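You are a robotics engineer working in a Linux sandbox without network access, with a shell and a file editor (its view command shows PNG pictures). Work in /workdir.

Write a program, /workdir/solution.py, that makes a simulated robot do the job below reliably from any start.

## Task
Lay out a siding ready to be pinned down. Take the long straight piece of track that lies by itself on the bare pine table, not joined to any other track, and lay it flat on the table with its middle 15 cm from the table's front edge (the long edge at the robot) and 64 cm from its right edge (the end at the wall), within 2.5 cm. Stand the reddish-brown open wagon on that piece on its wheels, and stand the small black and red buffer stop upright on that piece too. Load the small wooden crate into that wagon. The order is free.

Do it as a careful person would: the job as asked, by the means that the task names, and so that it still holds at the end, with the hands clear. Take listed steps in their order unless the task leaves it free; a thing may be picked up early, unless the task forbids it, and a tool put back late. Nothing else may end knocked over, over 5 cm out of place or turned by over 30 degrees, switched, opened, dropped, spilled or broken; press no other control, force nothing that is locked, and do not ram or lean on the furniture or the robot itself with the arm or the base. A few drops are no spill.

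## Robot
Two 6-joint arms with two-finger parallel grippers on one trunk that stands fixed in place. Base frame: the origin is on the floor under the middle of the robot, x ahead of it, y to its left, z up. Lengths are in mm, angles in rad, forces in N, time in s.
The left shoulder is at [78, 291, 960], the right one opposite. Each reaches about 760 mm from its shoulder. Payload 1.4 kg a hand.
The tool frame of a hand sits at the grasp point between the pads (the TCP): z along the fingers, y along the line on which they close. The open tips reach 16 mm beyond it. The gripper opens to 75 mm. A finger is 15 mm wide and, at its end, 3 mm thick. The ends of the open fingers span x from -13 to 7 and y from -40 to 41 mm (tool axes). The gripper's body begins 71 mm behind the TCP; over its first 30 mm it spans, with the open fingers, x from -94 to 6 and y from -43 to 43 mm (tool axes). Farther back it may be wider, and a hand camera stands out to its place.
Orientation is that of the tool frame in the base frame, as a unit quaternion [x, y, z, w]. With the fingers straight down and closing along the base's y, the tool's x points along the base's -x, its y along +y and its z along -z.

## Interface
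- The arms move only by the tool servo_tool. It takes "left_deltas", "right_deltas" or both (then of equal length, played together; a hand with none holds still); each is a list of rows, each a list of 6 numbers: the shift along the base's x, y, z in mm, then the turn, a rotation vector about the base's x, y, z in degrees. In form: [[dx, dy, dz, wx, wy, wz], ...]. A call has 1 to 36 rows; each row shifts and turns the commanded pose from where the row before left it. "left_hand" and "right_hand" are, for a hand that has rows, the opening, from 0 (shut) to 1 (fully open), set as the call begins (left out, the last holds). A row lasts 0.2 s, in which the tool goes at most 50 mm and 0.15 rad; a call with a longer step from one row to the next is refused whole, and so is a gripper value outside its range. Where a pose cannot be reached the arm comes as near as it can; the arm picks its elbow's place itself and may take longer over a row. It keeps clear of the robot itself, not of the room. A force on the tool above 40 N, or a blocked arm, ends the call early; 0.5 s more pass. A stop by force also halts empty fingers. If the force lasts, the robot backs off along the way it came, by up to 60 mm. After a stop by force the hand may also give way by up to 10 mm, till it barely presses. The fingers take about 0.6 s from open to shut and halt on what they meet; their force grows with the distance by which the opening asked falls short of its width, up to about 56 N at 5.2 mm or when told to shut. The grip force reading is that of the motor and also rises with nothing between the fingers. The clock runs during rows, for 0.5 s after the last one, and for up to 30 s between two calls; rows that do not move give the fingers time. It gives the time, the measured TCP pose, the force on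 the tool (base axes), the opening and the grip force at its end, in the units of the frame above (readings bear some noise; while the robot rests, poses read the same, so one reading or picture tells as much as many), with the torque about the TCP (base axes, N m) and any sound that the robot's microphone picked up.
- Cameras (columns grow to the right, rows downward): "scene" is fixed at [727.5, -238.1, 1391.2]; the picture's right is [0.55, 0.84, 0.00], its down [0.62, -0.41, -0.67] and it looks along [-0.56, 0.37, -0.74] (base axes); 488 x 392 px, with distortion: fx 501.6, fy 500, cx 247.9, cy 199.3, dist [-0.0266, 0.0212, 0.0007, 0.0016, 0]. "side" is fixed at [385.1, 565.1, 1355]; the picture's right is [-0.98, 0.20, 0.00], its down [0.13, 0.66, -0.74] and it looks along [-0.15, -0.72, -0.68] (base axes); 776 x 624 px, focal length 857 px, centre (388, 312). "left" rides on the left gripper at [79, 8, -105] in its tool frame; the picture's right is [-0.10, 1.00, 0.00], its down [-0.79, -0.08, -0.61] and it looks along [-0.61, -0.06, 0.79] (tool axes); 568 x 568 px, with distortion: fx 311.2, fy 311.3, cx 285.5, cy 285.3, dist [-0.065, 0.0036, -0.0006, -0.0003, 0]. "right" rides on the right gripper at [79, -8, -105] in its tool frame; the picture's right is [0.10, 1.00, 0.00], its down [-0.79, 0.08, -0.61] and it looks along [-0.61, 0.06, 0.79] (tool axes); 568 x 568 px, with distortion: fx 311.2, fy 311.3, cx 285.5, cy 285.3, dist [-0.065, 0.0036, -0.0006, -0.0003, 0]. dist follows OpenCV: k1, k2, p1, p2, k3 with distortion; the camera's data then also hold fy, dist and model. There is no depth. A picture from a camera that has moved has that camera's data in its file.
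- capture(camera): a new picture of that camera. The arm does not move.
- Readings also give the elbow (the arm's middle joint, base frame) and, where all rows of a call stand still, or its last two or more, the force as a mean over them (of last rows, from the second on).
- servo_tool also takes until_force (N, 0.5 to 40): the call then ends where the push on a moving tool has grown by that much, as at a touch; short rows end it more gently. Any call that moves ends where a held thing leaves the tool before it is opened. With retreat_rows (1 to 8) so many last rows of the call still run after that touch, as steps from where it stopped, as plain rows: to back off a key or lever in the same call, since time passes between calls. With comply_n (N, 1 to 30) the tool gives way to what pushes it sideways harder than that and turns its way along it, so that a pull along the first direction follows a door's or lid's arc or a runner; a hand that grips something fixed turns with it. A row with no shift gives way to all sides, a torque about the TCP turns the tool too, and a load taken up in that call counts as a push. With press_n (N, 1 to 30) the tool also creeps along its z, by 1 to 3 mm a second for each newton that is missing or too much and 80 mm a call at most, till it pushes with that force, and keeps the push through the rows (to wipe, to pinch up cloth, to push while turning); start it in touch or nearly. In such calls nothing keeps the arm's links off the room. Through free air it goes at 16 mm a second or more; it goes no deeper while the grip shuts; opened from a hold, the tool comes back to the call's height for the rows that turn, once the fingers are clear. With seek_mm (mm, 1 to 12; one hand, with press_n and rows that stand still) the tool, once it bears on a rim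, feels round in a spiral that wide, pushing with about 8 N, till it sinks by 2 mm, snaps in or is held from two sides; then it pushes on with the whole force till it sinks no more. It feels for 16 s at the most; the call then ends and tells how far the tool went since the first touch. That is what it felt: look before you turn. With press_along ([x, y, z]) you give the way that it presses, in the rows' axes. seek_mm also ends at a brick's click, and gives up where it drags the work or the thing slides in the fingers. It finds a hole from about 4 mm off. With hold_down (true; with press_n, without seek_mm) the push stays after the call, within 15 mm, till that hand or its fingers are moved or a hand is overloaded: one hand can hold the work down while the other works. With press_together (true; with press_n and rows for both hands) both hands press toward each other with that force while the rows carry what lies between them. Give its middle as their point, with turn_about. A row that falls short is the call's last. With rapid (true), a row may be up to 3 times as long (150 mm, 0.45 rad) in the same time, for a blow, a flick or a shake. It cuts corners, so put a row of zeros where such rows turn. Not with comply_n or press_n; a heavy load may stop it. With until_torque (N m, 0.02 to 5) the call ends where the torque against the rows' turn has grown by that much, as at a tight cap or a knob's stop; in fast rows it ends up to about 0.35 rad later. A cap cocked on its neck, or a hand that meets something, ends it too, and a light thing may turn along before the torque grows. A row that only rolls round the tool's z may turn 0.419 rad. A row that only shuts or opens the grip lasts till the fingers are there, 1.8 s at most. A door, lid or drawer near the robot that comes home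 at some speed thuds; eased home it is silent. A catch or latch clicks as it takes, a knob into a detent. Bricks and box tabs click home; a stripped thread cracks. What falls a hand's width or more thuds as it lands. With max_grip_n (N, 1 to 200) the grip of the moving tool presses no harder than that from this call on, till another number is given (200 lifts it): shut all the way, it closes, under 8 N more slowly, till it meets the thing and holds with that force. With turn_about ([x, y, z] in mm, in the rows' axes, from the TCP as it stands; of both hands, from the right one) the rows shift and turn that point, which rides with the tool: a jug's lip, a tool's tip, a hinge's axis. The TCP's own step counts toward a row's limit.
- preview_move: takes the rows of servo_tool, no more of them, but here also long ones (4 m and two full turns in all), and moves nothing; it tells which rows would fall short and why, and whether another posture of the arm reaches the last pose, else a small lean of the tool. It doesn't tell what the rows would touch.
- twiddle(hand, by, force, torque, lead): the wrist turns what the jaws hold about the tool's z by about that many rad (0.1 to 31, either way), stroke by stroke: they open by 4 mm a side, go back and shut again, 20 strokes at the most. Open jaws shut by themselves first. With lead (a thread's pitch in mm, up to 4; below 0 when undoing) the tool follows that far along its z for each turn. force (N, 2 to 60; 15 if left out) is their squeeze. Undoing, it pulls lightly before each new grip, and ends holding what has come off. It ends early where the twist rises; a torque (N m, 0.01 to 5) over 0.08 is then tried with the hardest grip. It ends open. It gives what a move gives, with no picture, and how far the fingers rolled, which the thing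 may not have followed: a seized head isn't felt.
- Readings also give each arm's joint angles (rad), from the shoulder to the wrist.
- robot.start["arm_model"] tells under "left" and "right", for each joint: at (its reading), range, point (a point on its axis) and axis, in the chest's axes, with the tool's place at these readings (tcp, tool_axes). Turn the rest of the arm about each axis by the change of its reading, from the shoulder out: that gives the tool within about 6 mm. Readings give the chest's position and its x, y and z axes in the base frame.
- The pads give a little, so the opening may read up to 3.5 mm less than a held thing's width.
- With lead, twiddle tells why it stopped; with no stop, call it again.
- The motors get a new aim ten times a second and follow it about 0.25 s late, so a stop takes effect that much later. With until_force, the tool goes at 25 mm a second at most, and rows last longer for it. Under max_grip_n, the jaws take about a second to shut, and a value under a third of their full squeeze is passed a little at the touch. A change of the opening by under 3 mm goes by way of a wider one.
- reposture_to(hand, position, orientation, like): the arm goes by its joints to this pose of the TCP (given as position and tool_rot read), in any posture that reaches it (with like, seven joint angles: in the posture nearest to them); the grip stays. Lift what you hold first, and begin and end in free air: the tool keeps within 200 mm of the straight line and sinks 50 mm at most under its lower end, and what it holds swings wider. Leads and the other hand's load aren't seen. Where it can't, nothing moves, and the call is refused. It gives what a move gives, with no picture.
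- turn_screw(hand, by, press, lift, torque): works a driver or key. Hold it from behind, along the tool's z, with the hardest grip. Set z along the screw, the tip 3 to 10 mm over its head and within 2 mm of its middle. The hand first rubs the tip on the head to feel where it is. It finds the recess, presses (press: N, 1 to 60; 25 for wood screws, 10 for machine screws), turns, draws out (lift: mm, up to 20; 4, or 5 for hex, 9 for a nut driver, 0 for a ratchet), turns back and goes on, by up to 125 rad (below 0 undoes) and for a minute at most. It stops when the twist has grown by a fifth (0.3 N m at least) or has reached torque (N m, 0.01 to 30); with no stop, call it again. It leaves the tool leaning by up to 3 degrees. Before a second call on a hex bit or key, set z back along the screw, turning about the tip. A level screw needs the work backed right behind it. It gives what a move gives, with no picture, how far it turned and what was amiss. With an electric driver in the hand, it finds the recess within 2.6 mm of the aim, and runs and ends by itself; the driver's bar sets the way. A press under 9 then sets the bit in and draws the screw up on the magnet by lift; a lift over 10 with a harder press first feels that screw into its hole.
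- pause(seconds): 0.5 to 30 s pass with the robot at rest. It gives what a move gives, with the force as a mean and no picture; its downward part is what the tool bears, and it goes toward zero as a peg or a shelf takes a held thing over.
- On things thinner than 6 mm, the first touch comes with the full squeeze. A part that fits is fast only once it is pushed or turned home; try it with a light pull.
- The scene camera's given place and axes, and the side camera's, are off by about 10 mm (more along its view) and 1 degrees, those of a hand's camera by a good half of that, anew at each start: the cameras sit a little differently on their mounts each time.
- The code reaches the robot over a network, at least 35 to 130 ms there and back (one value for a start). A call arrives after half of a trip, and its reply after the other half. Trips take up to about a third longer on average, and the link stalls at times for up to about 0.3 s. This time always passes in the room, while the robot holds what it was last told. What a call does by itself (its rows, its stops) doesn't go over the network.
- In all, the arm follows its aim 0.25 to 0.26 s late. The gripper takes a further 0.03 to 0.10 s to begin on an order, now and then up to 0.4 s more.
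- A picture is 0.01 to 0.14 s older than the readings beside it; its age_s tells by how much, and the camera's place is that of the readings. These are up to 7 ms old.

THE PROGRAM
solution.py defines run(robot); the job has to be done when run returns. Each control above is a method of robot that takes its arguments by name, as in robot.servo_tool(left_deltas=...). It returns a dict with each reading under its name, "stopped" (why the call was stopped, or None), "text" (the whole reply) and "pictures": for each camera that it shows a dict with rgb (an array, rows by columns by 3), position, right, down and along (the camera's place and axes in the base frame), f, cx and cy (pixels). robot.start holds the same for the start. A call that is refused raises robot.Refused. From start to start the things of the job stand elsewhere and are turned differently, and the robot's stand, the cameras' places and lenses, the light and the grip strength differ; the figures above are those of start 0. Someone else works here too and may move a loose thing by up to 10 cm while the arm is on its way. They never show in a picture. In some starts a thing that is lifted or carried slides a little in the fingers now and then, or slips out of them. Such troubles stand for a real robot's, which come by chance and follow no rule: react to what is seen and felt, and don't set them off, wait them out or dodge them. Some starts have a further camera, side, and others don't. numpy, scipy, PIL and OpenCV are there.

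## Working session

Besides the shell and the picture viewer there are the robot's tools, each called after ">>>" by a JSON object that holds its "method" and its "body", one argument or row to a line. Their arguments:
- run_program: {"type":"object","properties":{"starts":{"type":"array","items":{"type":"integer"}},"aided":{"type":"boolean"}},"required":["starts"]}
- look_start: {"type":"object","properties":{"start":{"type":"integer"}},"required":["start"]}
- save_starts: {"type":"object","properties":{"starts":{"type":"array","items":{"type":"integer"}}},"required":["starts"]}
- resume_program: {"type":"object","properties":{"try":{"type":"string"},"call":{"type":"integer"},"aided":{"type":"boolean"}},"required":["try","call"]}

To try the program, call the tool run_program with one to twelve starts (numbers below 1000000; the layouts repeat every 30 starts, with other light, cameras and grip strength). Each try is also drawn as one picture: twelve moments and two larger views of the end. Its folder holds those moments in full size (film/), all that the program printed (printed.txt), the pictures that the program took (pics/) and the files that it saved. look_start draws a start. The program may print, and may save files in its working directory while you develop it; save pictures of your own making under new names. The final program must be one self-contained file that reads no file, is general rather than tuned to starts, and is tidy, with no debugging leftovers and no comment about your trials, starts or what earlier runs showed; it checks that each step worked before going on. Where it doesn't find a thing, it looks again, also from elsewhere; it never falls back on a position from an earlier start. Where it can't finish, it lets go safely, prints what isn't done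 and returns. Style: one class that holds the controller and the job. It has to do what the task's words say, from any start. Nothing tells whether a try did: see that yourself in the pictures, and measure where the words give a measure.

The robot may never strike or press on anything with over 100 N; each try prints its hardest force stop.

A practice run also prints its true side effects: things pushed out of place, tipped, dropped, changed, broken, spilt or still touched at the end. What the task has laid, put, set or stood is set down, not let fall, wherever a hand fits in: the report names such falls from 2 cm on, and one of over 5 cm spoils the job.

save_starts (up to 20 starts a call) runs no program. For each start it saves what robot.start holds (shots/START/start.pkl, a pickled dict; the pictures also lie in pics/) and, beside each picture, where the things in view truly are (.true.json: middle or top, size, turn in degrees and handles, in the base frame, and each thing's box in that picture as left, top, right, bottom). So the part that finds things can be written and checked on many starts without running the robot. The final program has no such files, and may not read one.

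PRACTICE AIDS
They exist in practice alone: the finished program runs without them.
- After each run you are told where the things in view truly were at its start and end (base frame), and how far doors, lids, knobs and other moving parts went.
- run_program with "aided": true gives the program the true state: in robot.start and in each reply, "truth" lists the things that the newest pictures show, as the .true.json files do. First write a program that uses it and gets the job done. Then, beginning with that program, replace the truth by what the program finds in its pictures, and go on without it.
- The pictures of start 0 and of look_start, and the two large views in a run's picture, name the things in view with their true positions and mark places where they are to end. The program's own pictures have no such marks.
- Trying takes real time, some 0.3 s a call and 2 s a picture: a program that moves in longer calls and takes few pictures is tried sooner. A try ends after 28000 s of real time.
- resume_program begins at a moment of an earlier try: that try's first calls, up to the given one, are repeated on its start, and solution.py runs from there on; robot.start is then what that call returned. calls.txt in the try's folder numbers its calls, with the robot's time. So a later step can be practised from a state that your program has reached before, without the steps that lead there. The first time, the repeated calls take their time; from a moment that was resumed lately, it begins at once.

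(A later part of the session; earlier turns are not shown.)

```bash
cd /workdir/dev; wc -l sol.py; sed -n 1,420p sol.py
```

```text
1331 sol.py
"""Lay out a siding: track to its place, wagon and buffer stop on it, crate into the wagon.

Lengths are in mm, angles in degrees. Two frames are used throughout:
  table frame: x along the front edge to the right, y from that edge inward, z up from the top;
  hand frame: origin between the fingertips, x the way the camera looks, y along the closing
  line, z up the fingers.
The arms' readings are some degrees off, so each picture of a hand camera is first fitted to the
straight lines of the table. That tells where the hand truly is; the things are then measured in
the same picture.
"""
import cv2
import numpy as np
from scipy.spatial.transform import Rotation

GOAL_FROM_FRONT, GOAL_FROM_RIGHT = 150.0, 640.0
TABLE_HEIGHT, TOP_THICKNESS, BOARD_HEIGHT = 750.0, 30.0, 10.0
RAIL_HEIGHT, HALF_GAUGE, BED_HEIGHT = 5.2, 8.75, 17.0
TRACK_END = 167.0
BED_SIZE = np.array([32.0, 13.0])
FULL_GAP, HOVER, MIDDLE_EYE, HIGH_EYE = 75.0, 55.0, 165.0, 220.0
PARKING = dict(left=(230, 430, 950, 20, 6), right=(230, -430, 950, -20, 6))
READING_ERROR = np.array([6.0, 6.0, 4.0, 3.0, 3.0, 3.0])
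READING_DRIFT = np.array([4.0, 4.0, 3.0, 0.6, 0.6, 0.5])
JOINTS, LEAST_ELBOW = [0, 1, 3, 4, 5, 6], 26.0
JOINT_PLAY = np.array([0.1, 0.5, 0.3, 0.25, 0.25, 0.22])
HAND_IN_TOOL = np.array([[-1.0, 0, 0, -1], [0, 1, 0, 0], [0, 0, -1, 16], [0, 0, 0, 1]])
FINGER_TIP = np.array([[-5.7, -0.2, 0.2], [-6.1, 2.3, 0.2], [5.5, -0.15, -0.2], [5.5, 1.6, 0],
                       [-6, 7, 25.9], [-6.2, 0, 26.3], [26.2, 0.35, 22.3]])
FINGER_ROOT = np.array([[-6, 7, 26], [-6, 0, 26], [26, 0, 22], [-6.5, 25, 63], [-6.5, 25, 78],
                        [-6.5, 0, 78], [65, 0, 56]])
HAND_HULL = np.array([[x, k * y, z] for x, y, z in ((-8, 26, 0), (26, 30, 0), (-8, 38, 65), (86, 50, 65),
                                                    (-113, 0, 101)) for k in (-1, 1)])
SHOULDER_PLATE = np.array([182.0, 872.0])
PLAIN_LEANS = [(back, 0) for back in (0, 8, 16, 24, 32, 39, -10)]
SIDE_LEANS = [(back, side) for back in (0, -12) for side in (-9, 9)]
EDGE_CONTRAST = dict(red=0.08, grey=0.07, tan=0.07, dark=0.06, solid=0.06, seam=0.04, rail=0.03,
                     blue=0.05, unyellow=0.035)
ON_TABLE = np.array([1.0, 1, 0, 0, 0, 1])


class Trouble(Exception):
    """A step did not work."""


class Record:
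    """Named values."""

    def __init__(self, **values):
        self.__dict__.update(values)


# ---------------------------------------------------------------- geometry

def turn(axis, degrees):
    """The 4x4 rotation about coordinate axis 0, 1 or 2."""
    i, j = (axis + 1) % 3, (axis + 2) % 3
    matrix = np.eye(4)
    matrix[i, i] = matrix[j, j] = np.cos(np.radians(degrees))
    matrix[j, i] = np.sin(np.radians(degrees))
    matrix[i, j] = -matrix[j, i]
    return matrix


def shift(x=0.0, y=0.0, z=0.0):
    matrix = np.eye(4)
    matrix[:3, 3] = x, y, z
    return matrix


def frame(pose):
    """The 4x4 frame of a pose (x, y, z, roll, pitch, yaw)."""
    return shift(*pose[:3]) @ turn(1, pose[4]) @ turn(0, pose[3]) @ turn(2, pose[5])


def pose_of(matrix):
    yaw, roll, pitch = Rotation.from_matrix(matrix[:3, :3]).as_euler("zxy", degrees=True)
    return np.r_[matrix[:3, 3], roll, pitch, yaw]


def hand_frame(x, y, z, heading=0.0, lean=0.0, roll=0.0):
    """A hand with its tips at x, y, z that looks along the heading and leans back and sideways."""
    return shift(x, y, z) @ turn(2, heading) @ turn(0, roll) @ turn(1, -lean)


def carry(matrix, points):
    return points @ np.swapaxes(matrix[..., :3, :3], -1, -2) + matrix[..., None, :3, 3]


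def difference(a, b):
    """The shift and the rotation vector that lead from frames b to frames a."""
    spin = Rotation.from_matrix(a[..., :3, :3] @ np.swapaxes(b[..., :3, :3], -1, -2))
    return np.concatenate([a[..., :3, 3] - b[..., :3, 3], spin.as_rotvec(degrees=True)], -1)


def displaced(frames, by):
    """Frames shifted, and turned about their own origins, by such a difference."""
    frames = frames.copy()
    frames[..., :3, 3] += by[:3]
    frames[..., :3, :3] = cv2.Rodrigues(np.radians(by[3:]))[0] @ frames[..., :3, :3]
    return frames


def box(x0, x1, y0, y1, z0, z1):
    return np.array([[x, y, z] for x in (x0, x1) for y in (y0, y1) for z in (z0, z1)], float)


def wrap(angle, period=360.0):
    return (angle + period / 2) % period - period / 2


def ramp(value, zero, one):
    return np.clip((value - zero) / (one - zero), 0, 1)


def finger(points, gap, side):
    return (points + [0, gap / 2, 0]) * [1, side, 1]


def adjust(blocks, residuals, scale):
    """Robust Gauss-Newton in place. A block is (values, their prior means, their prior spreads)."""
    free = [(values, i, np.broadcast_to(mean, values.shape)[i], spread[i])
            for values, mean, spread in blocks for i in np.flatnonzero(spread)]
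    for _ in range(3):
        error, slopes = residuals(), []
        for values, i, _, spread in free:
            values[i] += 1e-3 * spread
            slopes.append((residuals() - error) / 1e-3)
            values[i] -= 1e-3 * spread
        slopes = np.array(slopes)
        weighted = slopes * 0.25 / (1 + (error / scale) ** 2)
        pull = [(values[i] - mean) / spread for values, i, mean, spread in free]
        steps = np.linalg.solve(weighted @ slopes.T + np.eye(len(free)), weighted @ error + pull)
        for (values, i, _, spread), step in zip(free, steps):
            values[i] -= step * spread


# ---------------------------------------------------------------- kinematics

def make_arm(start, name):
    model, chest = start["arm_model"][name], np.array(start["chest position"], float)
    axes = np.array(model["axis"])[JOINTS]
    axes /= np.linalg.norm(axes, axis=1)[:, None]
    points = np.array(model["point"])[JOINTS] + chest
    twists = np.zeros((6, 4, 4))
    twists[:, :3, :3] = np.cross(np.eye(3), axes[:, None])
    twists[:, :3, 3] = np.cross(points, axes)
    tool = shift(*(model["tcp"] + chest))
    tool[:3, :3] = Rotation.from_matrix(np.array(model["tool_axes"]).T).as_matrix()
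    picture = start["pictures"][name]
    camera = shift(*picture["position"])
    camera[:3, :3] = Rotation.from_matrix(
        np.array([picture[axis] for axis in ("right", "down", "along")]).T).as_matrix()
    limits = np.degrees(model["range"])[JOINTS] + [7, -7]
    limits[2, 0] = LEAST_ELBOW
    return Record(name=name, axes=axes, points=points, twists=twists, rest=tool @ HAND_IN_TOOL,
                  home=np.degrees(model["at"])[JOINTS], limits=limits,
                  mount=np.linalg.inv(read_hand(start, name)) @ camera, mount_error=np.zeros(6),
                  offset=np.zeros(6), slack=np.zeros(6), side=np.zeros(6), looked_from=None,
                  joints=None, reading=None, gap=FULL_GAP, load=None, parked=False, failed=[])


def read_hand(reply, name):
    tool = shift(*reply[name + "_position"])
    tool[:3, :3] = Rotation.from_quat(reply[name + "_tool_rot"]).as_matrix()
    return tool @ HAND_IN_TOOL


def forward(arm, joints):
    """The hand's frames (base frame) for rows of joint angles, and the frames of the links."""
    angle = np.radians(joints - arm.home)[..., None, None]
    steps = np.eye(4) + np.sin(angle) * arm.twists + (1 - np.cos(angle)) * (arm.twists @ arm.twists)
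    for i in range(1, 6):
        steps[..., i, :, :] = steps[..., i - 1, :, :] @ steps[..., i, :, :]
    return steps[..., 5, :, :] @ arm.rest, steps


def inverse(arm, goals, seed, rounds=25, beyond=0):
    """Joint angles for a stack of hand frames (base frame), and by how much they miss them.

    The joints keep clear of their ends; where that hinders, the hand leans to keep its place.
    """
    low, high = (arm.limits + [-beyond, beyond]).T
    joints = np.clip(np.broadcast_to(seed, (len(goals), 6)), low, high)
    for _ in range(rounds):
        hands, links = forward(arm, joints)
        axes = np.einsum("njab,jb->nja", links[..., :3, :3], arm.axes)
        points = np.einsum("njab,jb->nja", links[..., :3, :3], arm.points) + links[..., :3, 3]
        weight = 3.5 * np.eye(3) - 3.0 * axes[:, 1, :, None] * axes[:, 1, None, :]
        error = difference(goals, hands)
        error[:, 3:] = (weight @ error[:, 3:, None])[..., 0]
        slopes = np.dstack([np.radians(np.cross(axes, hands[:, None, :3, 3] - points)), axes @ weight])
        normal, pull = slopes @ slopes.transpose(0, 2, 1) + 0.02 * np.eye(6), slopes @ error[..., None]
        for _ in range(3):
            step = np.linalg.solve(normal, pull)[..., 0]
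            allowed = np.clip(joints + step, low, high) - joints
            excess = np.abs(allowed - step)
            stiff = 1e6 * (excess >= np.maximum(excess.max(1, keepdims=True), 0.01))
            if not stiff.any():
                break
            normal, pull = normal + stiff[..., None] * np.eye(6), pull + (stiff * allowed)[..., None]
        joints = joints + allowed / np.maximum(1, np.abs(allowed).max(1) / 20)[:, None]
    return joints, np.linalg.norm(error, axis=1)


# ---------------------------------------------------------------- pictures

def project(view, points):
    """Pixels of points given in the camera's frame."""
    depth = np.maximum(points[..., 2], 1.0)
    x, y = points[..., 0] / depth, points[..., 1] / depth
    r2 = np.minimum(x * x + y * y, 3.0)
    k1, k2, p1, p2, k3 = view.dist
    gain, near = 1 + r2 * (k1 + r2 * (k2 + r2 * k3)), r2 < 3
    return np.stack([x * gain + near * (2 * p1 * x * y + p2 * (r2 + 2 * x * x)),
                     y * gain + near * (2 * p2 * x * y + p1 * (r2 + 2 * y * y))],
                    -1) * view.focal + view.centre


def sample(image, pixels, outside=0.0):
    """The image at a two-dimensional array of pixels."""
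    return cv2.remap(image, np.clip(pixels, -1e4, 1e4).astype(np.float32), None, cv2.INTER_LINEAR,
                     borderMode=cv2.BORDER_CONSTANT, borderValue=outside)


def fill(image, points, value=1):
    hull = cv2.convexHull(np.rint(np.clip(points, -5e3, 5e3) * 16).astype(np.int32))
    cv2.fillConvexPoly(image, hull, value, shift=4)


def grow(mask, radius):
    return cv2.dilate(mask, cv2.getStructuringElement(cv2.MORPH_ELLIPSE, (2 * radius + 1,) * 2))


def colour_maps(rgb):
    """Maps to find edges in and maps of colour classes, all relative to the pine in the picture."""
    smooth = cv2.GaussianBlur(rgb.astype(np.float32), (0, 0), 0.7) + 5
    red, grey = np.log(smooth[..., 0] / smooth[..., 1]), np.log(smooth[..., 2] / smooth[..., 1])
    pine = (grey < min(-0.55, np.percentile(grey, 5) + 0.4)) & (red > 0.05) & (smooth[..., 0] > 45)
    if pine.sum() < 500:
        raise Trouble("the table is not in the picture")
    red, grey = red - np.median(red[pine]), grey - np.median(grey[pine])
    light = smooth / np.median(smooth[..., 0][pine])
    tan, level, blue = grey + 2.5 * red, light[..., 0], light[..., 2].copy()
    edges = dict(red=red, grey=grey, tan=tan, dark=-level, seam=-np.log(smooth[..., 1]),
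                 rail=blue, blue=blue, unyellow=blue - light[..., 1],
                 solid=cv2.morphologyEx(-level, cv2.MORPH_CLOSE, np.ones((9, 9))))
    glare = cv2.blur(np.where(grey < 0.45, tan, 0), (9, 9))
    glare = np.clip(cv2.morphologyEx(glare, cv2.MORPH_OPEN, np.ones((71, 71))), -0.1, 0.2)
    stripes = 1 - level / cv2.morphologyEx(level, cv2.MORPH_CLOSE, np.ones((13, 13)))
    bare = ramp(np.maximum(tan, grey) - glare, 0.32, 0.12)
    classes = dict(red=ramp(tan, 0.9, 1.3) * ramp(red, 0.1, 0.25),
                   dark=np.maximum(ramp(grey, 0.3, 0.55) * ramp(level, 0.6, 0.4) * ramp(red, 0.2, 0.05),
                                   ramp(level, 0.32, 0.22)),
                   tan=ramp(tan - glare, 0.1, 0.28) * ramp(tan, 0.75, 0.55) * ramp(red, -0.2, -0.1)
                   * ramp(level, 0.12, 0.2),
                   pine=bare, sleepers=np.maximum(1 - bare, ramp(stripes, 0.1, 0.3)))
    return edges, classes


def probe(view, to_camera, a, b, kind, radius, hidden):
    """Look for the edge a-b up to radius pixels beside its expected place.

    A step has its high side on the right of a-b, seen from the camera. Gives the points of a-b
    that were found, their pixels and the normals there, or None.
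    """
    points = a + np.linspace(0, 1, 400)[:, None] * (b - a)
    seen = carry(to_camera, points)
    pixels = project(view, seen)
    inside = (seen[:, 2] > 20) & (pixels > 4).all(1) & (pixels < view.size - 5).all(1)
    points, pixels = points[inside], pixels[inside]
    if len(points) < 3:
        return None
    along = np.gradient(pixels, axis=0)
    pace = np.linalg.norm(along, axis=1) + 1e-9
    length = np.cumsum(pace)
    if length[-1] < 2.5:
        return None
    inset = min(2, length[-1] / 3)
    stations = np.linspace(inset, length[-1] - inset, max(3, int(length[-1] / 3)))
    chosen = np.searchsorted(length, stations)
    points, pixels, along = points[chosen], pixels[chosen], (along / pace[:, None])[chosen]
    normal = along[:, ::-1] * [1, -1]
    offsets = np.arange(-radius - 3, radius + 3.01, 0.5)
    grid = pixels[:, None] + normal[:, None] * offsets[:, None]
    profile = sum(sample(view.edges[kind], grid + along[:, None] * k, np.nan) for k in (-1, 0, 1)) / 3
    if kind in ("seam", "rail"):
        response = profile[:, 6:-6] - (profile[:, :-12] + profile[:, 12:]) / 2
        strength = profile[:, 6:-6] - np.maximum(profile[:, :-12], profile[:, 12:])
    else:
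        response = strength = profile[:, 4:-8] - profile[:, 8:-4]
    offsets, rows = offsets[6:-6], np.arange(len(points))
    blind = np.isnan(response) | (sample(hidden, grid[:, 6:-6]) > 0)
    response, strength = np.where(blind, 0, response), np.where(blind, 0, strength)
    middle = np.zeros(len(rows))
    if radius > 3:
        ends, share = np.arange(0, len(offsets), 2), np.linspace(0, 1, len(rows))
        paths = np.rint(ends[:, None, None] * (1 - share) + ends[:, None] * share).astype(int)
        paths = paths.reshape(-1, len(rows))
        votes = cv2.blur(ramp(strength, 0, 3 * EDGE_CONTRAST[kind]).astype(np.float32), (3, 1))
        far = (offsets[paths[:, 0]] ** 2 + offsets[paths[:, -1]] ** 2) / radius ** 2
        middle = offsets[paths[(votes[rows, paths].sum(1) * (1 - 0.1 * far)).argmax()]]
    away = np.abs(offsets - middle[:, None]) / 3
    peak = np.clip((response * np.exp(-away ** 2 / 2) * (away <= 1)).argmax(1), 1, len(offsets) - 2)
    for _ in range(2):
        uphill = np.argmax([response[rows, peak + k] for k in (-1, 0, 1)], axis=0) - 1
        peak = np.clip(peak + uphill, 1, len(offsets) - 2)
    before, top, after = (response[rows, peak + k] for k in (-1, 0, 1))
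    good = ((strength[rows, peak] > EDGE_CONTRAST[kind]) & (top >= np.maximum(before, after))
            & ~blind[rows, peak - 1] & ~blind[rows, peak + 1])
    if good.sum() < max(2, 0.35 * (~blind[rows, peak]).sum()):
        return None
    found = offsets[peak] + 0.25 * (after - before) / np.maximum(2 * top - before - after, 1e-6)
    return points[good], (pixels + normal * found[:, None])[good], normal[good]


def outline(view, to_camera, corners):
    """The edges of a convex part that bound it in the picture, as pairs of corner numbers."""
    pixels = project(view, carry(to_camera, corners))
    hull = cv2.convexHull(pixels.astype(np.float32), returnPoints=False)[:, 0]
    return list(zip(hull, np.roll(hull, -1)))


# ---------------------------------------------------------------- the things

def make_body(name, lines=(), parts=(), **more):
    """Lines are (from, to, kind of edge); parts are (corners of a convex piece, its colour)."""
    lines = [(np.array(a, float), np.array(b, float), kind) for a, b, kind in lines]
    return Record(name=name, lines=lines, parts=parts, pose=np.zeros(6), held=False, known=False,
                  placed=False, **more)


def make_things():
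    """Each has its origin under its middle. A grip is (x, tip height, heading, width, cost)."""
    rails = [((-TRACK_END, y, RAIL_HEIGHT), (TRACK_END, y, RAIL_HEIGHT), "rail")
             for y in (-HALF_GAUGE, HALF_GAUGE)]
    ends = [((k * TRACK_END, k * 13, 1), (k * TRACK_END, -k * 13, 1), "solid") for k in (-1, 1)]
    track = make_body(
        "track", rails + ends, [(box(-TRACK_END, TRACK_END, -15, 15, 0, 2), "sleepers")], size=(172.5, 15, RAIL_HEIGHT),
        period=180, force=30,
        grips=[(x, 0, heading, 30, abs(x) / 8) for x in (-25, 0, 25) for heading in (0, 180)])
    wagon = make_body(
        "wagon", (), [(box(-34.7, 34.7, -15.4, 15.4, 14.4, 27.1), "red")], size=(41, 16.5, 28),
        period=180, force=15,
        grips=[(x, 12, heading, 33, abs(x) / 5) for x in (-14, 0, 14) for heading in (0, 180)])
    stand = np.r_[box(-12.6, 13.9, -11.9, 11.9, 0, 3), [[-10.7, -10, 16], [-10.7, 10, 16]]]
    stop = make_body(
        "buffer stop", (), [(stand, "dark"), (box(-14, -10.7, -14.7, 14.7, 12.3, 16.4), "red")],
        size=(14, 15, 17), period=360, force=12,
        grips=[(-12.4, 8.5, heading, 30, 0) for heading in (0, 180)])
    crate = make_body(
        "crate", (), [(box(-8.8, 8.8, -8.8, 8.8, 0, 16.3), "tan")], size=(9, 9, 16), period=90, force=12,
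        grips=[(0, 10.3, heading, 18, 0) for heading in (0, 90, 180, 270)])
    return track, wagon, stop, crate


def footprint(thing):
    """Points all over the underside of a thing, in its own frame."""
    xs, ys = (np.linspace(-half, half, 2 + int(half / 4)) for half in thing.size[:2])
    return np.array([[x, y, 0] for x in xs for y in ys])


def finger_points(gap):
    """Points over the lower parts of the fingers, and the corners of camera and gripper."""
    points = [[x, y, z] for z, front, thick in ((0, 6, 2.5), (10, 15, 4.2), (22, 26, 6.5), (38, 45, 13))
              for x in np.linspace(-6, front, 2 + front // 10) for y in (0, thick * (x < 7))]
    return np.concatenate([finger(np.array(points), gap, side) for side in (-1, 1)]
                          + [box(-105, 93, -40, 40, 87, 87)])


def distance(points, thing, hollow=False):
    """How far points are from the box of a thing, below zero inside; the wagon may be hollow."""
    local = carry(np.linalg.inv(frame(thing.pose)), points)
    beyond = np.concatenate([np.abs(local[..., :2]), local[..., 2:]], -1) - thing.size
    apart = np.linalg.norm(np.maximum(beyond, 0), axis=-1) + np.minimum(beyond.max(-1), 0)
    if hollow and thing.name == "wagon":
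        to_wall = (BED_SIZE - np.abs(local[..., :2])).min(-1)
        apart = np.maximum(apart, np.minimum(to_wall, local[..., 2] - BED_HEIGHT))
    return apart


def relative(thing, other):
    """The pose of a thing in the frame of another."""
    return pose_of(np.linalg.inv(frame(other.pose)) @ frame(thing.pose))


class Siding:
    """The controller and the job."""

    def __init__(self, robot):
        self.robot = robot
        self.arms = self.left, self.right = [make_arm(robot.start, side) for side in ("left", "right")]
        self.things = self.track, self.wagon, self.stop, self.crate = make_things()
        self.table, self.goal, self.done = np.array([0.0, 0.0]), None, False
        self.front = make_body("front edge", [((-500, 0, 0), (900, 0, 0), "unyellow")])
        self.seam = make_body("plank seam", [((-500, 0, 0), (900, 0, 0), "seam")])
        self.board = make_body("board edge", [((-8, 0, 0), (-900, 0, 0), "blue")])
        self.board_end = make_body("board end", [((0, 300, 0), (0, 8, 0), "blue")])
        self.right_edge = make_body("right edge", [((0, 10, 0), (0, 400, 0), "unyellow")])
        self.marks = [self.front, self.seam, self.board, self.board_end, self.right_edge]
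        self.read(robot.start)

    # ------------------------------------------------------------ where the hands are

    def read(self, reply):
        for arm in self.arms:
            rough = np.degrees(reply[arm.name + "_joint angles"])[JOINTS]
            arm.reading = read_hand(reply, arm.name)
            arm.joints = inverse(arm, arm.reading[None], rough, 3, 20)[0][0]
            arm.gap = reply[arm.name + "_finger_gap"]

    def table_frame(self):
        """The table in the base frame, from its turn and the distance of its front edge."""
        return turn(2, self.table[0]) @ shift(0, self.table[1], TABLE_HEIGHT)

    def hand(self, arm, view=None):
        """The hand's true frame on the table, now or when a picture was taken."""
        state = view or arm
        return np.linalg.inv(self.table_frame()) @ displaced(state.reading, arm.offset + state.slack)

    def as_read(self, arm, hands):
```

```bash
cd /workdir/dev; sed -n 420,880p sol.py
```

```text
    def as_read(self, arm, hands):
        """What the readings would be for true frames of the hand."""
        return displaced(self.table_frame() @ hands, -arm.offset - arm.slack)

    def aim_view(self, view):
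        view.from_hand = np.linalg.inv(view.arm.mount) @ frame(view.arm.mount_error)
        view.from_table = view.from_hand @ np.linalg.inv(self.hand(view.arm, view))
        view.eye = np.linalg.inv(view.from_table)[:3, 3]

    @staticmethod
    def to_camera(view, body):
        return (view.from_hand if body.held else view.from_table) @ frame(body.pose)

    # ------------------------------------------------------------ fitting pictures

    def take(self, arm, picture=None):
        picture = picture or self.robot.capture(camera=arm.name)["pictures"][arm.name]
        edges, classes = colour_maps(picture["rgb"])
        view = Record(arm=arm, reading=arm.reading, slack=arm.slack.copy(), gap=arm.gap, edges=edges,
                      classes=classes, size=np.array(picture["rgb"].shape[1::-1]), seen=[],
                      focal=np.array([picture["f"], picture.get("fy", picture["f"])]),
                      centre=np.array([picture["cx"], picture["cy"]]),
                      dist=picture.get("dist", [0.0] * 5))
        self.mask_hand(view)
        return view

    def mask_hand(self, view):
        """Mark what the gripper and its load hide."""
        self.aim_view(view)
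        mask = np.zeros(view.size[::-1], np.uint8)
        rim = project(view, carry(view.from_hand, np.array([[-8, -70, 78], [-8, 70, 78]])))
        fill(mask, np.r_[rim, rim + [0, 1000]])
        for side in (-1, 1):
            for piece in (FINGER_TIP, FINGER_ROOT):
                fill(mask, project(view, carry(view.from_hand, finger(piece, view.gap, side))))
        view.gripper = grow(mask, 4)
        if view.arm.load:
            self.paint(view, mask, view.arm.load, 3)
        view.hidden = grow(mask, 4)

    def paint(self, view, mask, thing, margin):
        """Fill in the box of a thing, cut into slices since the lens bends long edges."""
        length, width, height = np.add(thing.size, margin)
        cuts = np.linspace(-length, length, 2 + int(length / 30))
        for x0, x1 in zip(cuts, cuts[1:]):
            corners = carry(self.to_camera(view, thing), box(x0, x1, -width, width, 0, height))
            if corners[:, 2].min() > 10:
                fill(mask, project(view, corners))

    def disturbed(self, view, body):
        """Where the hand or other things hide a body's edges, or could be taken for them."""
        if body not in self.marks and body not in self.things:
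            return np.zeros_like(view.hidden)
        mask = (view.gripper if body.held else view.hidden).copy()
        for thing in self.things:
            above = body is self.track and thing.size[2] + thing.pose[2] > body.pose[2] + 6
            disturbs = body is self.stop if body.held else body in self.marks or above
            if thing.known and not thing.held and disturbs:
                self.paint(view, mask, thing, 4)
        return mask

    def measure(self, view, bodies, radius):
        """The edges of these bodies in a picture, as (view, body, points, pixels, normals)."""
        self.aim_view(view)
        result = []
        for body in bodies:
            to_camera, edges = self.to_camera(view, body), list(body.lines)
            if body is self.front and view.eye[1] < 0:
                down = [0, 0, TOP_THICKNESS]
                edges = [(a - down, b - down, kind) for a, b, kind in edges if radius > 7]
            if body is self.track and view.eye[2] < HIGH_EYE:
                edges = edges[:2]
            if not body.lines:
                edges = [(corners[i], corners[j], kind) for corners, kind in body.parts
                         for i, j in outline(view, to_camera, corners)]
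            hidden = self.disturbed(view, body)
            found = [probe(view, to_camera, a, b, kind, radius, hidden * (not body.held or kind != "red"))
                     for a, b, kind in edges]
            found = [edge for edge in found if edge and len(edge[0]) > 10 * (body in self.marks)]
            if found:
                result.append((view, body, *map(np.concatenate, zip(*found))))
        return result

    def fit(self, work, blocks, radii, edges=()):
        """Adjust the blocks till the bodies lie on their edges. Work is a list of (view, bodies).

        The edges are sought anew within each radius; edges that are given are fitted first.
        """
        def residuals():
            for view, _ in work:
                self.aim_view(view)
            return np.concatenate([np.zeros(0)] + [
                ((project(view, carry(self.to_camera(view, body), points)) - pixels) * normals).sum(1)
                for view, body, points, pixels, normals in edges])

        if edges:
            adjust(blocks, residuals, 100)
        for radius in radii:
            edges = [edge for view, bodies in work for edge in self.measure(view, bodies, radius)]
            adjust(blocks, residuals, max(0.5, radius / 5))
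        errors = np.split(np.abs(residuals()), np.cumsum([len(edge[2]) for edge in edges]))
        return [(edge[1], int((error < 1).sum())) for edge, error in zip(edges, errors)]

    def calibrate(self, arm, views):
        """Find how the camera sits on its mount from the fingertips in its pictures."""
        view, tips = views[0], []
        for side in (-1, 1):
            corners = finger(FINGER_TIP, view.gap, side)
            lines = [(corners[i], corners[j], "dark")
                     for i, j in outline(view, view.from_hand, corners) if min(i, j) < 4]
            tips.append(make_body("finger", lines))
            tips[-1].held = True
        a, b = (np.array([line[k] for tip in tips for line in tip.lines]) for k in (0, 1))
        points = np.concatenate([a + share * (b - a) for share in np.linspace(0.05, 0.95, 8)])
        along = np.tile(project(view, carry(view.from_hand, b))
                        - project(view, carry(view.from_hand, a)), (8, 1))
        normal = along[:, ::-1] * [2, -2] / np.linalg.norm(along, axis=1)[:, None]
        dark = sum(np.clip(each.edges["dark"], -0.6, 0) for each in views) / len(views)
        shifts, scores = np.mgrid[-26:27, -17:18, -17:18].reshape(3, 53, -1).transpose(1, 2, 0)[..., ::-1], []
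        for layer in shifts:
            pixels = project(view, carry(view.from_hand, points) + layer[:, None])
            contrast = np.clip(sample(dark, pixels - normal) - sample(dark, pixels + normal), -0.1, 0.25)
            scores.append(contrast.mean(1) - 2e-5 * (layer ** 2).sum(1))
        arm.mount_error[:3] = arm.mount[:3, :3] @ shifts.reshape(-1, 3)[np.argmax(scores)]
        support = self.fit([(each, tips) for each in views],
                           [(arm.mount_error, 0, np.array([4, 4, 4, 0.5, 0.5, 0.5]))], (3, 2, 2))
        for each in views:
            self.mask_hand(each)
        return [sum(count for body, count in support if body is tip) for tip in tips]

    # ------------------------------------------------------------ finding things

    def top_view(self, view, image, xs, ys, z=0.0):
        """A map of a picture on a level grid of the table, and where the camera sees that grid."""
        points = np.dstack([*np.meshgrid(xs, ys), np.full((len(ys), len(xs)), z)])
        pixels = project(view, carry(view.from_table, points))
        return sample(image, pixels), sample(view.hidden, pixels, 1) == 0

    def evidence(self, view, thing, xs, ys):
        """For each part of a thing, how much the table looks like it there (-1 to 1, 0 unseen)."""
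        def square(width):
            return np.ones((int(width / 2 / (xs[1] - xs[0])) * 2 + 1,) * 2)

        maps = []
        for _, kind in thing.parts:
            image, valid = self.top_view(view, view.classes[kind], xs, ys)
            grid = np.dstack([*np.meshgrid(xs, ys), np.zeros(image.shape)])
            if kind == "sleepers":
                image = np.minimum(1.3 * cv2.blur(image, (5, 1)), 1)
            if kind in ("tan", "sleepers"):
                valid &= self.bare(grid, 3)
            if kind == "tan" and self.track.known and not self.track.held:
                unstriped = cv2.morphologyEx(image, cv2.MORPH_OPEN, square(7))
                image = np.where(distance(grid, self.track) < 3, unstriped, image)
            if thing is self.wagon:
                pine = self.top_view(view, view.classes["pine"], xs, ys)[0]
                image = np.maximum(image, cv2.morphologyEx(image, cv2.MORPH_CLOSE, square(31)) - pine)
            maps.append(((2 * image - 1) * valid).astype(np.float32))
        return maps, valid

    def bare(self, points, margin):
        """Whether points are over the bare table, at least margin from its edge and the board."""
        x, y = points[..., 0], points[..., 1]
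        return (y > margin) & ((y < self.board.pose[1] - margin) | (x > self.board.pose[0] + margin))

    def match(self, view, thing, pose, reach, turns):
        """The best place of a thing within reach of a pose, how sure it is and how much shows."""
        grain = 2.0 if thing is self.track else 1.0
        eye, shapes = view.eye, []
        for angle in turns:
            parts = [carry(frame(pose + [0, 0, 0, 0, 0, angle]), part) for part, _ in thing.parts]
            shapes.append([eye[:2] + (p[:, :2] - eye[:2]) * eye[2] / (eye[2] - p[:, 2:]) for p in parts])
        corners = np.concatenate([part for shape in shapes for part in shape])
        low, room = corners.min(0) - 6 * grain, int(reach / grain)
        size = np.ceil((corners.max(0) - low) / grain).astype(int) + 7
        xs, ys = (low[i] + grain * np.arange(-room, size[i] + room) for i in (0, 1))
        maps, valid = self.evidence(view, thing, xs, ys)
        away = (np.mgrid[-room:room + 1, -room:room + 1] ** 2).sum(0) * grain / max(room, 1) / reach
        best = None
        for angle, shape in zip(turns, shapes):
            labels = np.zeros(size[::-1], np.uint8)
            for number, part in enumerate(shape):
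                fill(labels, (part - low) / grain, number + 1)
            masks = [labels == number + 1 for number in range(len(shape))]
            ring = (grow(labels, 4) > 0) & (labels == 0)
            score = sum(cv2.matchTemplate(
                image, (mask / max(mask.sum(), 1) - 0.5 * ring / ring.sum()).astype(np.float32),
                cv2.TM_CCORR) for image, mask in zip(maps, masks)) - 0.02 * away - 1e-5 * abs(angle)
            if best is None or score.max() > best[0]:
                best = score.max(), angle, np.unravel_index(score.argmax(), score.shape), masks, ring
        _, angle, (row, column), masks, ring = best
        window = np.s_[row:row + size[1], column:column + size[0]]
        valid = valid[window]
        shown = min((mask & valid).sum() / max(mask.sum(), 1) for mask in masks)
        inside = min(image[window][mask].sum() / max((mask & valid).sum(), 1)
                     for image, mask in zip(maps, masks))
        around = max(image[window][ring].sum() / max((ring & valid).sum(), 1) for image in maps)
        step = np.array([column - room, row - room]) * grain * (1 - (pose[2] + thing.size[2] / 2) / eye[2])
        return Record(pose=pose + [*step, 0, 0, 0, angle], sure=(inside - around) / 2, shown=shown)

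    def hunt(self, view, thing):
        """The best match of a thing anywhere on the bare table within the arms' reach."""
        xs, ys = np.arange(-200, self.board.pose[0] + 200, 3.0), np.arange(0, self.board.pose[1] + 30, 3.0)
        maps, _ = self.evidence(view, thing, xs, ys)
        width = {"track": 9, "wagon": 9}.get(thing.name, 5)
        score = cv2.blur(maps[0], (width, width)) - 0.5 * cv2.blur(maps[0], (3 * width, 3 * width))
        if thing is self.stop:
            score = np.minimum(score + 0.5, cv2.dilate(maps[1], np.ones((11, 11)))) - 0.5
        if thing is self.track:
            score = cv2.blur(score, (61, 7))
        hits = []
        for _ in range(4):
            row, column = np.unravel_index(score.argmax(), score.shape)
            if score[row, column] < -0.1:
                break
            cv2.circle(score, (int(column), int(row)), 12, -1.0, -1)
            spot = np.array([xs[column], ys[row]])
            spot += (view.eye[:2] - spot) * thing.size[2] / 2 / view.eye[2]
            pose = np.r_[spot, 0, 0, 0, 0]
            if thing is self.track:
                hit = self.match(view, thing, pose, 130, np.arange(-45, 46, 3))
            else:
                hit = self.match(view, thing, pose, 20, np.arange(0, thing.period, 15))
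            hits.append(self.follow(view, thing, hit.pose))
            if hits[-1].sure > 0.7:
                break
        hits = [hit for hit in hits if hit.shown > 0.55 and self.bare(hit.pose, 5)]
        return max(hits, key=lambda hit: hit.sure, default=None)

    def follow(self, view, thing, pose):
        """The match of a thing near a pose, at the height of what bears it there."""
        pose = pose.copy()
        if thing is self.track:
            return self.follow_track(view, pose)
        on_track = self.track.known and not self.track.held and distance(pose[None, :3], self.track)[0] < 1
        pose[2] = RAIL_HEIGHT * on_track
        return self.match(view, thing, pose, 22, np.arange(-12, 13, 6 if thing is self.crate else 3))

    def follow_track(self, view, pose):
        """The match of the track near a pose. A turn or lengthwise shift counts only if enough shows."""
        hit = self.match(view, self.track, pose, 24, np.arange(-3, 3.1, 0.75))
        if self.track.known and hit.shown < 0.5:
            hit = self.match(view, self.track, pose, 24, [0])
        axes = frame(pose)[:2, :2]
        if view.eye[2] > MIDDLE_EYE:
            slid = self.match(view, self.track, hit.pose, 110, [0])
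            doubt = 10 if view.eye[2] > HIGH_EYE else 25
            if slid.shown > 0.85 and abs((slid.pose - pose)[:2] @ axes[:, 0]) > doubt:
                return slid
        along, across = (hit.pose - pose)[:2] @ axes
        if self.track.known and abs(across) < 8:
            hit.pose[:2] -= along * axes[:, 0]
        return hit

    def loaded(self, thing):
        return thing is self.crate and thing.known and not thing.held and thing.pose[2] > BED_HEIGHT - 1

    def wood_in_wagon(self, view):
        """Whether the crate shows through the wagon's open top; None if that is not in view."""
        grid = np.dstack([*np.mgrid[-30:31, -11:12], np.full((61, 23), self.wagon.size[2])])
        pixels = project(view, carry(self.to_camera(view, self.wagon), grid))
        shown = sample(view.hidden, pixels, 1) == 0
        wood = cv2.blur(sample(view.classes["tan"], pixels) * shown, (11, 11), borderType=cv2.BORDER_CONSTANT)
        return True if wood.max() > 0.7 else False if shown.mean() > 0.9 and wood.max() < 0.3 else None

    def spot(self, view, thing):
        """Look for a thing in a picture, first where it was. Tells whether it was seen."""
        if thing is self.crate and (self.loaded(thing) or not thing.known):
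            wood = self.wood_in_wagon(view) if self.wagon in view.seen else None
            if wood:
                thing.pose[:], thing.known = self.wagon.pose + [0, 0, BED_HEIGHT, 0, 0, 0], True
            if wood is not False and thing.known:
                return bool(wood)
            thing.known = False
        near = self.follow(view, thing, thing.pose) if thing.known else None
        enough = 0.35 if thing is self.crate else 0.45
        hit = near if near and near.sure > enough and near.shown > 0.22 else None
        if not hit or hit.sure < 0.6:
            far = self.hunt(view, thing)
            if far and far.sure > (hit.sure + 0.15 if hit else 0.6 if thing.known else 0.5):
                hit = far
        if hit:
            thing.pose[:], thing.known = hit.pose, True
        elif near and near.shown > 0.75 and near.sure < 0.3:
            thing.known = False
        return bool(hit)

    def spot_all(self, view):
        for thing in self.things:
            if not thing.held and self.spot(view, thing):
                view.seen.append(thing)

    def look(self, arm):
        """Take a picture; update where the hand, its load and all things in view are."""
        view, reckoned = self.take(arm), self.hand(arm)[0, 3]
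        same = 0 if arm.looked_from is None else np.exp(-np.abs(arm.joints - arm.looked_from).max() / 20)
        blocks = [(view.slack, same * arm.slack, READING_DRIFT * (1 - 0.75 * same)),
                  (arm.offset, arm.offset.copy(), READING_DRIFT * 0.4 * (1 - same))]
        marks = [mark for mark in self.marks if mark.known]
        if arm.load and arm.load is not self.crate:
            roll = abs(arm.load.grasped[3])
            slide = (arm.load.pose, arm.load.grasped, np.array([4, 0.7 + roll / 6, 3, 1 + roll / 2, 5, 1]))
            self.fit([(view, [arm.load])], [slide], (14, 6, 3, 3))
            self.mask_hand(view)
        self.fit([(view, marks)], blocks, (36 - 20 * same, 10, 4))
        before = {thing: thing.pose.copy() for thing in self.things if thing.known}
        self.spot_all(view)
        sharp = [thing for thing in view.seen if not self.loaded(thing)]
        if self.track.known and not self.track.held and view.eye[2] < HIGH_EYE:
            sharp += [self.track] * (self.track not in sharp)
            aside = (self.track.pose, self.track.pose.copy(), np.array([0, 3, 0, 0, 0, 0.2]))
            self.fit([(view, [self.track])], [aside], (9, 4))
        blocks += [(thing.pose, thing.pose.copy(), np.array([0.3, 3, 0, 0, 0, 1] if thing is self.track
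                                                            else [6, 3, 0, 0, 0, 6])) for thing in sharp]
        view.support = self.fit([(view, marks + sharp)], blocks, (5, 3, 3))
        for thing in sharp:
            faint = dict(view.support).get(thing, 0) < (12 if thing is self.track else 5)
            if faint and thing in before and np.abs(thing.pose - before[thing])[:2].max() < 10:
                thing.pose[:] = before[thing]
        arm.slack, arm.looked_from = view.slack.copy(), arm.joints
        if arm.load is self.track:  # lengthwise, the readings tell a short move better than a low view
            arm.slack[:3] += (reckoned - self.hand(arm)[0, 3]) * self.table_frame()[:3, 0]
        return view

    # ------------------------------------------------------------ finding the table

    def front_edge_in(self, view):
        """The line behind which the pine begins, as (strength, turn, distance) in the base frame."""
        self.table[:] = 0
        self.aim_view(view)
        xs, ys = np.arange(0, 900, 4.0), np.arange(-600, 600, 4.0)
        pine, valid = self.top_view(view, view.classes["pine"], xs, ys)
        pine = cv2.GaussianBlur(cv2.morphologyEx(pine, cv2.MORPH_CLOSE, np.ones((13, 13))), (0, 0), 1.5)
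        valid = grow((~valid).astype(np.uint8), 5) == 0
        points = np.dstack(np.meshgrid(xs, ys))[valid]
        slope = np.dstack(np.gradient(pine)[::-1])[valid]
        lines = []
        for angle in np.arange(-170, -9, 1.0):
            normal = turn(2, angle)[:2, 1]
            bins = ((points @ normal + 1200) / 4).astype(int)
            rise = np.convolve(np.bincount(bins, slope @ normal, 600), [1, 2, 1], "same")
            score = rise - 0.03 * np.cumsum(np.bincount(bins, pine[valid] > 0.8, 600))
            lines.append((score.max(), angle, score.argmax() * 4 - 1198))
        return max(lines)

    def strongest(self, views, kind, axis, xs, ys, sign=1, z=0.0):
        """Where along one table axis the pictures show the clearest straight edge across it."""
        votes = 0
        for view in views:
            image, valid = self.top_view(view, view.edges[kind], xs, ys, z)
            valid = grow((~valid).astype(np.uint8), 4) == 0
            before, after = np.roll(image, 3, 1 - axis), np.roll(image, -3, 1 - axis)
            step = image - np.maximum(before, after) if kind == "seam" else sign * (after - before)
            votes = votes + (ramp(step, EDGE_CONTRAST[kind], 4 * EDGE_CONTRAST[kind]) * valid).sum(axis)
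        votes = np.convolve(votes[4:-4], np.hanning(9) / 4, "same")
        return (xs, ys)[axis][4 + votes.argmax()], votes.max()

    def fit_table(self, views, radii, things=(), edges=()):
        """Fit the table's lines and the errors of the readings to all these pictures at once."""
        marks = [mark for mark in self.marks if mark.known]
        blocks = [(self.table, self.table.copy(), np.array([3.0, 30.0]))]
        blocks += [(arm.offset, 0, READING_ERROR) for arm in self.arms]
        blocks += [(view.slack, 0, 1.2 * READING_DRIFT) for view in views]
        for mark in marks[1:]:
            across = 0 if mark in (self.board_end, self.right_edge) else 1
            blocks.append((mark.pose, mark.pose.copy(), 30 * np.eye(6)[across]))
        blocks += [(thing.pose, thing.pose.copy(), 8 * ON_TABLE) for thing in things]
        support = self.fit([(view, marks + [thing for thing in things if thing.known])
                            for view in views], blocks, radii, edges)
        for view in views:
            if np.linalg.norm(view.slack[:3]) > 27:
                view.slack[:] = 0
        if self.board_end.known:
            self.board.pose[0], self.board_end.pose[1] = self.board_end.pose[0], self.board.pose[1]
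        return {mark.name: sum(count for body, count in support if body is mark) for mark in marks}

    def chart(self, views):
        """Find the lines of the table one after the other; each sharpens the search for the next."""
        for body in (*self.marks, *self.things):
            body.known = body is self.front
        lines, edges = [self.front_edge_in(view) for view in views], []
        for view, (strength, *line) in zip(views, lines):
            self.table[:] = line
            if strength > 0.2 * max(lines)[0] and abs(line[0] - max(lines)[1]) < 20:
                edges += self.measure(view, [self.front], 15)
        self.table[:] = max(lines)[1:]
        self.fit_table(views, (20, 8), edges=edges)
        near = np.arange(-100, 400, 2.0)
        y, _ = self.strongest(views, "grey", 1, near, np.arange(190, 420, 3.0), 1, BOARD_HEIGHT)
        self.board.pose[:3], self.board.known = (400, y, BOARD_HEIGHT), True
        self.fit_table(views, (35, 12, 5))
        y, votes = self.strongest(views, "seam", 1, near, np.arange(115, self.board.pose[1] - 25, 1.0))
        self.seam.pose[1], self.seam.known = y, votes > 25
        self.fit_table(views, (15, 5, 3))
        behind = np.arange(10, 150, 2.0) + self.board.pose[1]
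        x, votes = self.strongest(views, "grey", 0, np.arange(200, 700, 3.0), behind, -1, BOARD_HEIGHT)
        self.board_end.pose[:3], self.board_end.known = (x, self.board.pose[1], BOARD_HEIGHT), votes > 15
        x, votes = self.strongest(views, "grey", 0, np.arange(700, 1300, 4.0), np.arange(10, 400, 3.0))
        self.right_edge.pose[0], self.right_edge.known = x, votes > 15
        self.fit_table(views, (12, 4))
        for view in views:
            view.seen = []
            self.spot_all(view)
        support = self.fit_table(views, (12, 8, 4, 3, 3), self.things)
        return min(support.get(mark.name, 0) for mark in (self.front, self.board, self.right_edge)) > 25

    def survey(self):
        """Look the table over with both hands, chart it and find the things."""
        if not self.table.any():
            first = [self.take(arm, self.robot.start["pictures"][arm.name]) for arm in self.arms]
            self.table[:] = max(self.front_edge_in(view) for view in first)[1:]
        for rise in (0, -35, 15):
            views = self.views_from(
                (self.left, 110, 130, 160 + rise, rise / 3, 5), (self.left, 240, 90, 160 + rise, 10, 12),
                (self.right, 470, 90, 160 + rise, rise / 3, 18), (self.right, 290, 110, 160 + rise, 25, 8))
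            for arm in self.arms:
                arm.offset[:] = 0
                self.calibrate(arm, [view for view in views if view.arm is arm])
            if self.chart(views):
                x = self.right_edge.pose[0] - GOAL_FROM_RIGHT
                views += self.views_from(
                    (self.right, x + 150, 90, 160, 0, 16), (self.right, x + 110, 140, 150, -8, 19),
                    (self.right, x + 30, 130, 160, 8, 20), (self.right, x - 130, 120, 160, 0, 3),
                    (self.left, x - 20, 120, 165, 0, 22), (self.left, x - 140, 110, 160, 0, 3))
                if self.chart(views):
                    self.goal = np.array([self.right_edge.pose[0] - GOAL_FROM_RIGHT, GOAL_FROM_FRONT])
                    return
        raise Trouble("the edges of the table were not found")

    def views_from(self, *posts):
        views = []
        for arm, *post in posts:
            self.travel(arm, hand_frame(*post))
            views.append(self.take(arm))
        return views

    def look_over(self, wanted):
        """Look from above, from one place after another, till all the wanted things were seen."""
        wanted, points = list(wanted), [(-130, 0, 5), (40, 0, 8), (-270, 0, 0), (90, 70, 5), (-90, 70, 0),
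                                        (170, 0, 20), (0, -40, 5), (-200, 40, 0)]
        for x, heading, lean in points:
            hand = hand_frame(self.goal[0] + x, 130, 160, heading, lean)
            costs = [inverse(arm, (self.table_frame() @ hand)[None], arm.home)[1][0] + 2 * arm.parked
                     for arm in self.arms]
            if min(costs) < 9:
                arm = self.arms[int(np.argmin(costs))]
                self.travel(arm, hand)
                view = self.look(arm)
                wanted = [thing for thing in wanted if thing not in view.seen]
            if not wanted:
                return
        raise Trouble("not seen anywhere: " + ", ".join(thing.name for thing in wanted))

    # ------------------------------------------------------------ moving

    def servo(self, arm, rows, **options):
        for first in range(0, len(rows), 36):
            reply = self.robot.servo_tool(**{arm.name + "_deltas": rows[first:first + 36].tolist()}, **options)
            self.read(reply)
            if arm.load and arm.gap < arm.load.grips[0][3] - 6:
                self.let_go(arm).known = False
```

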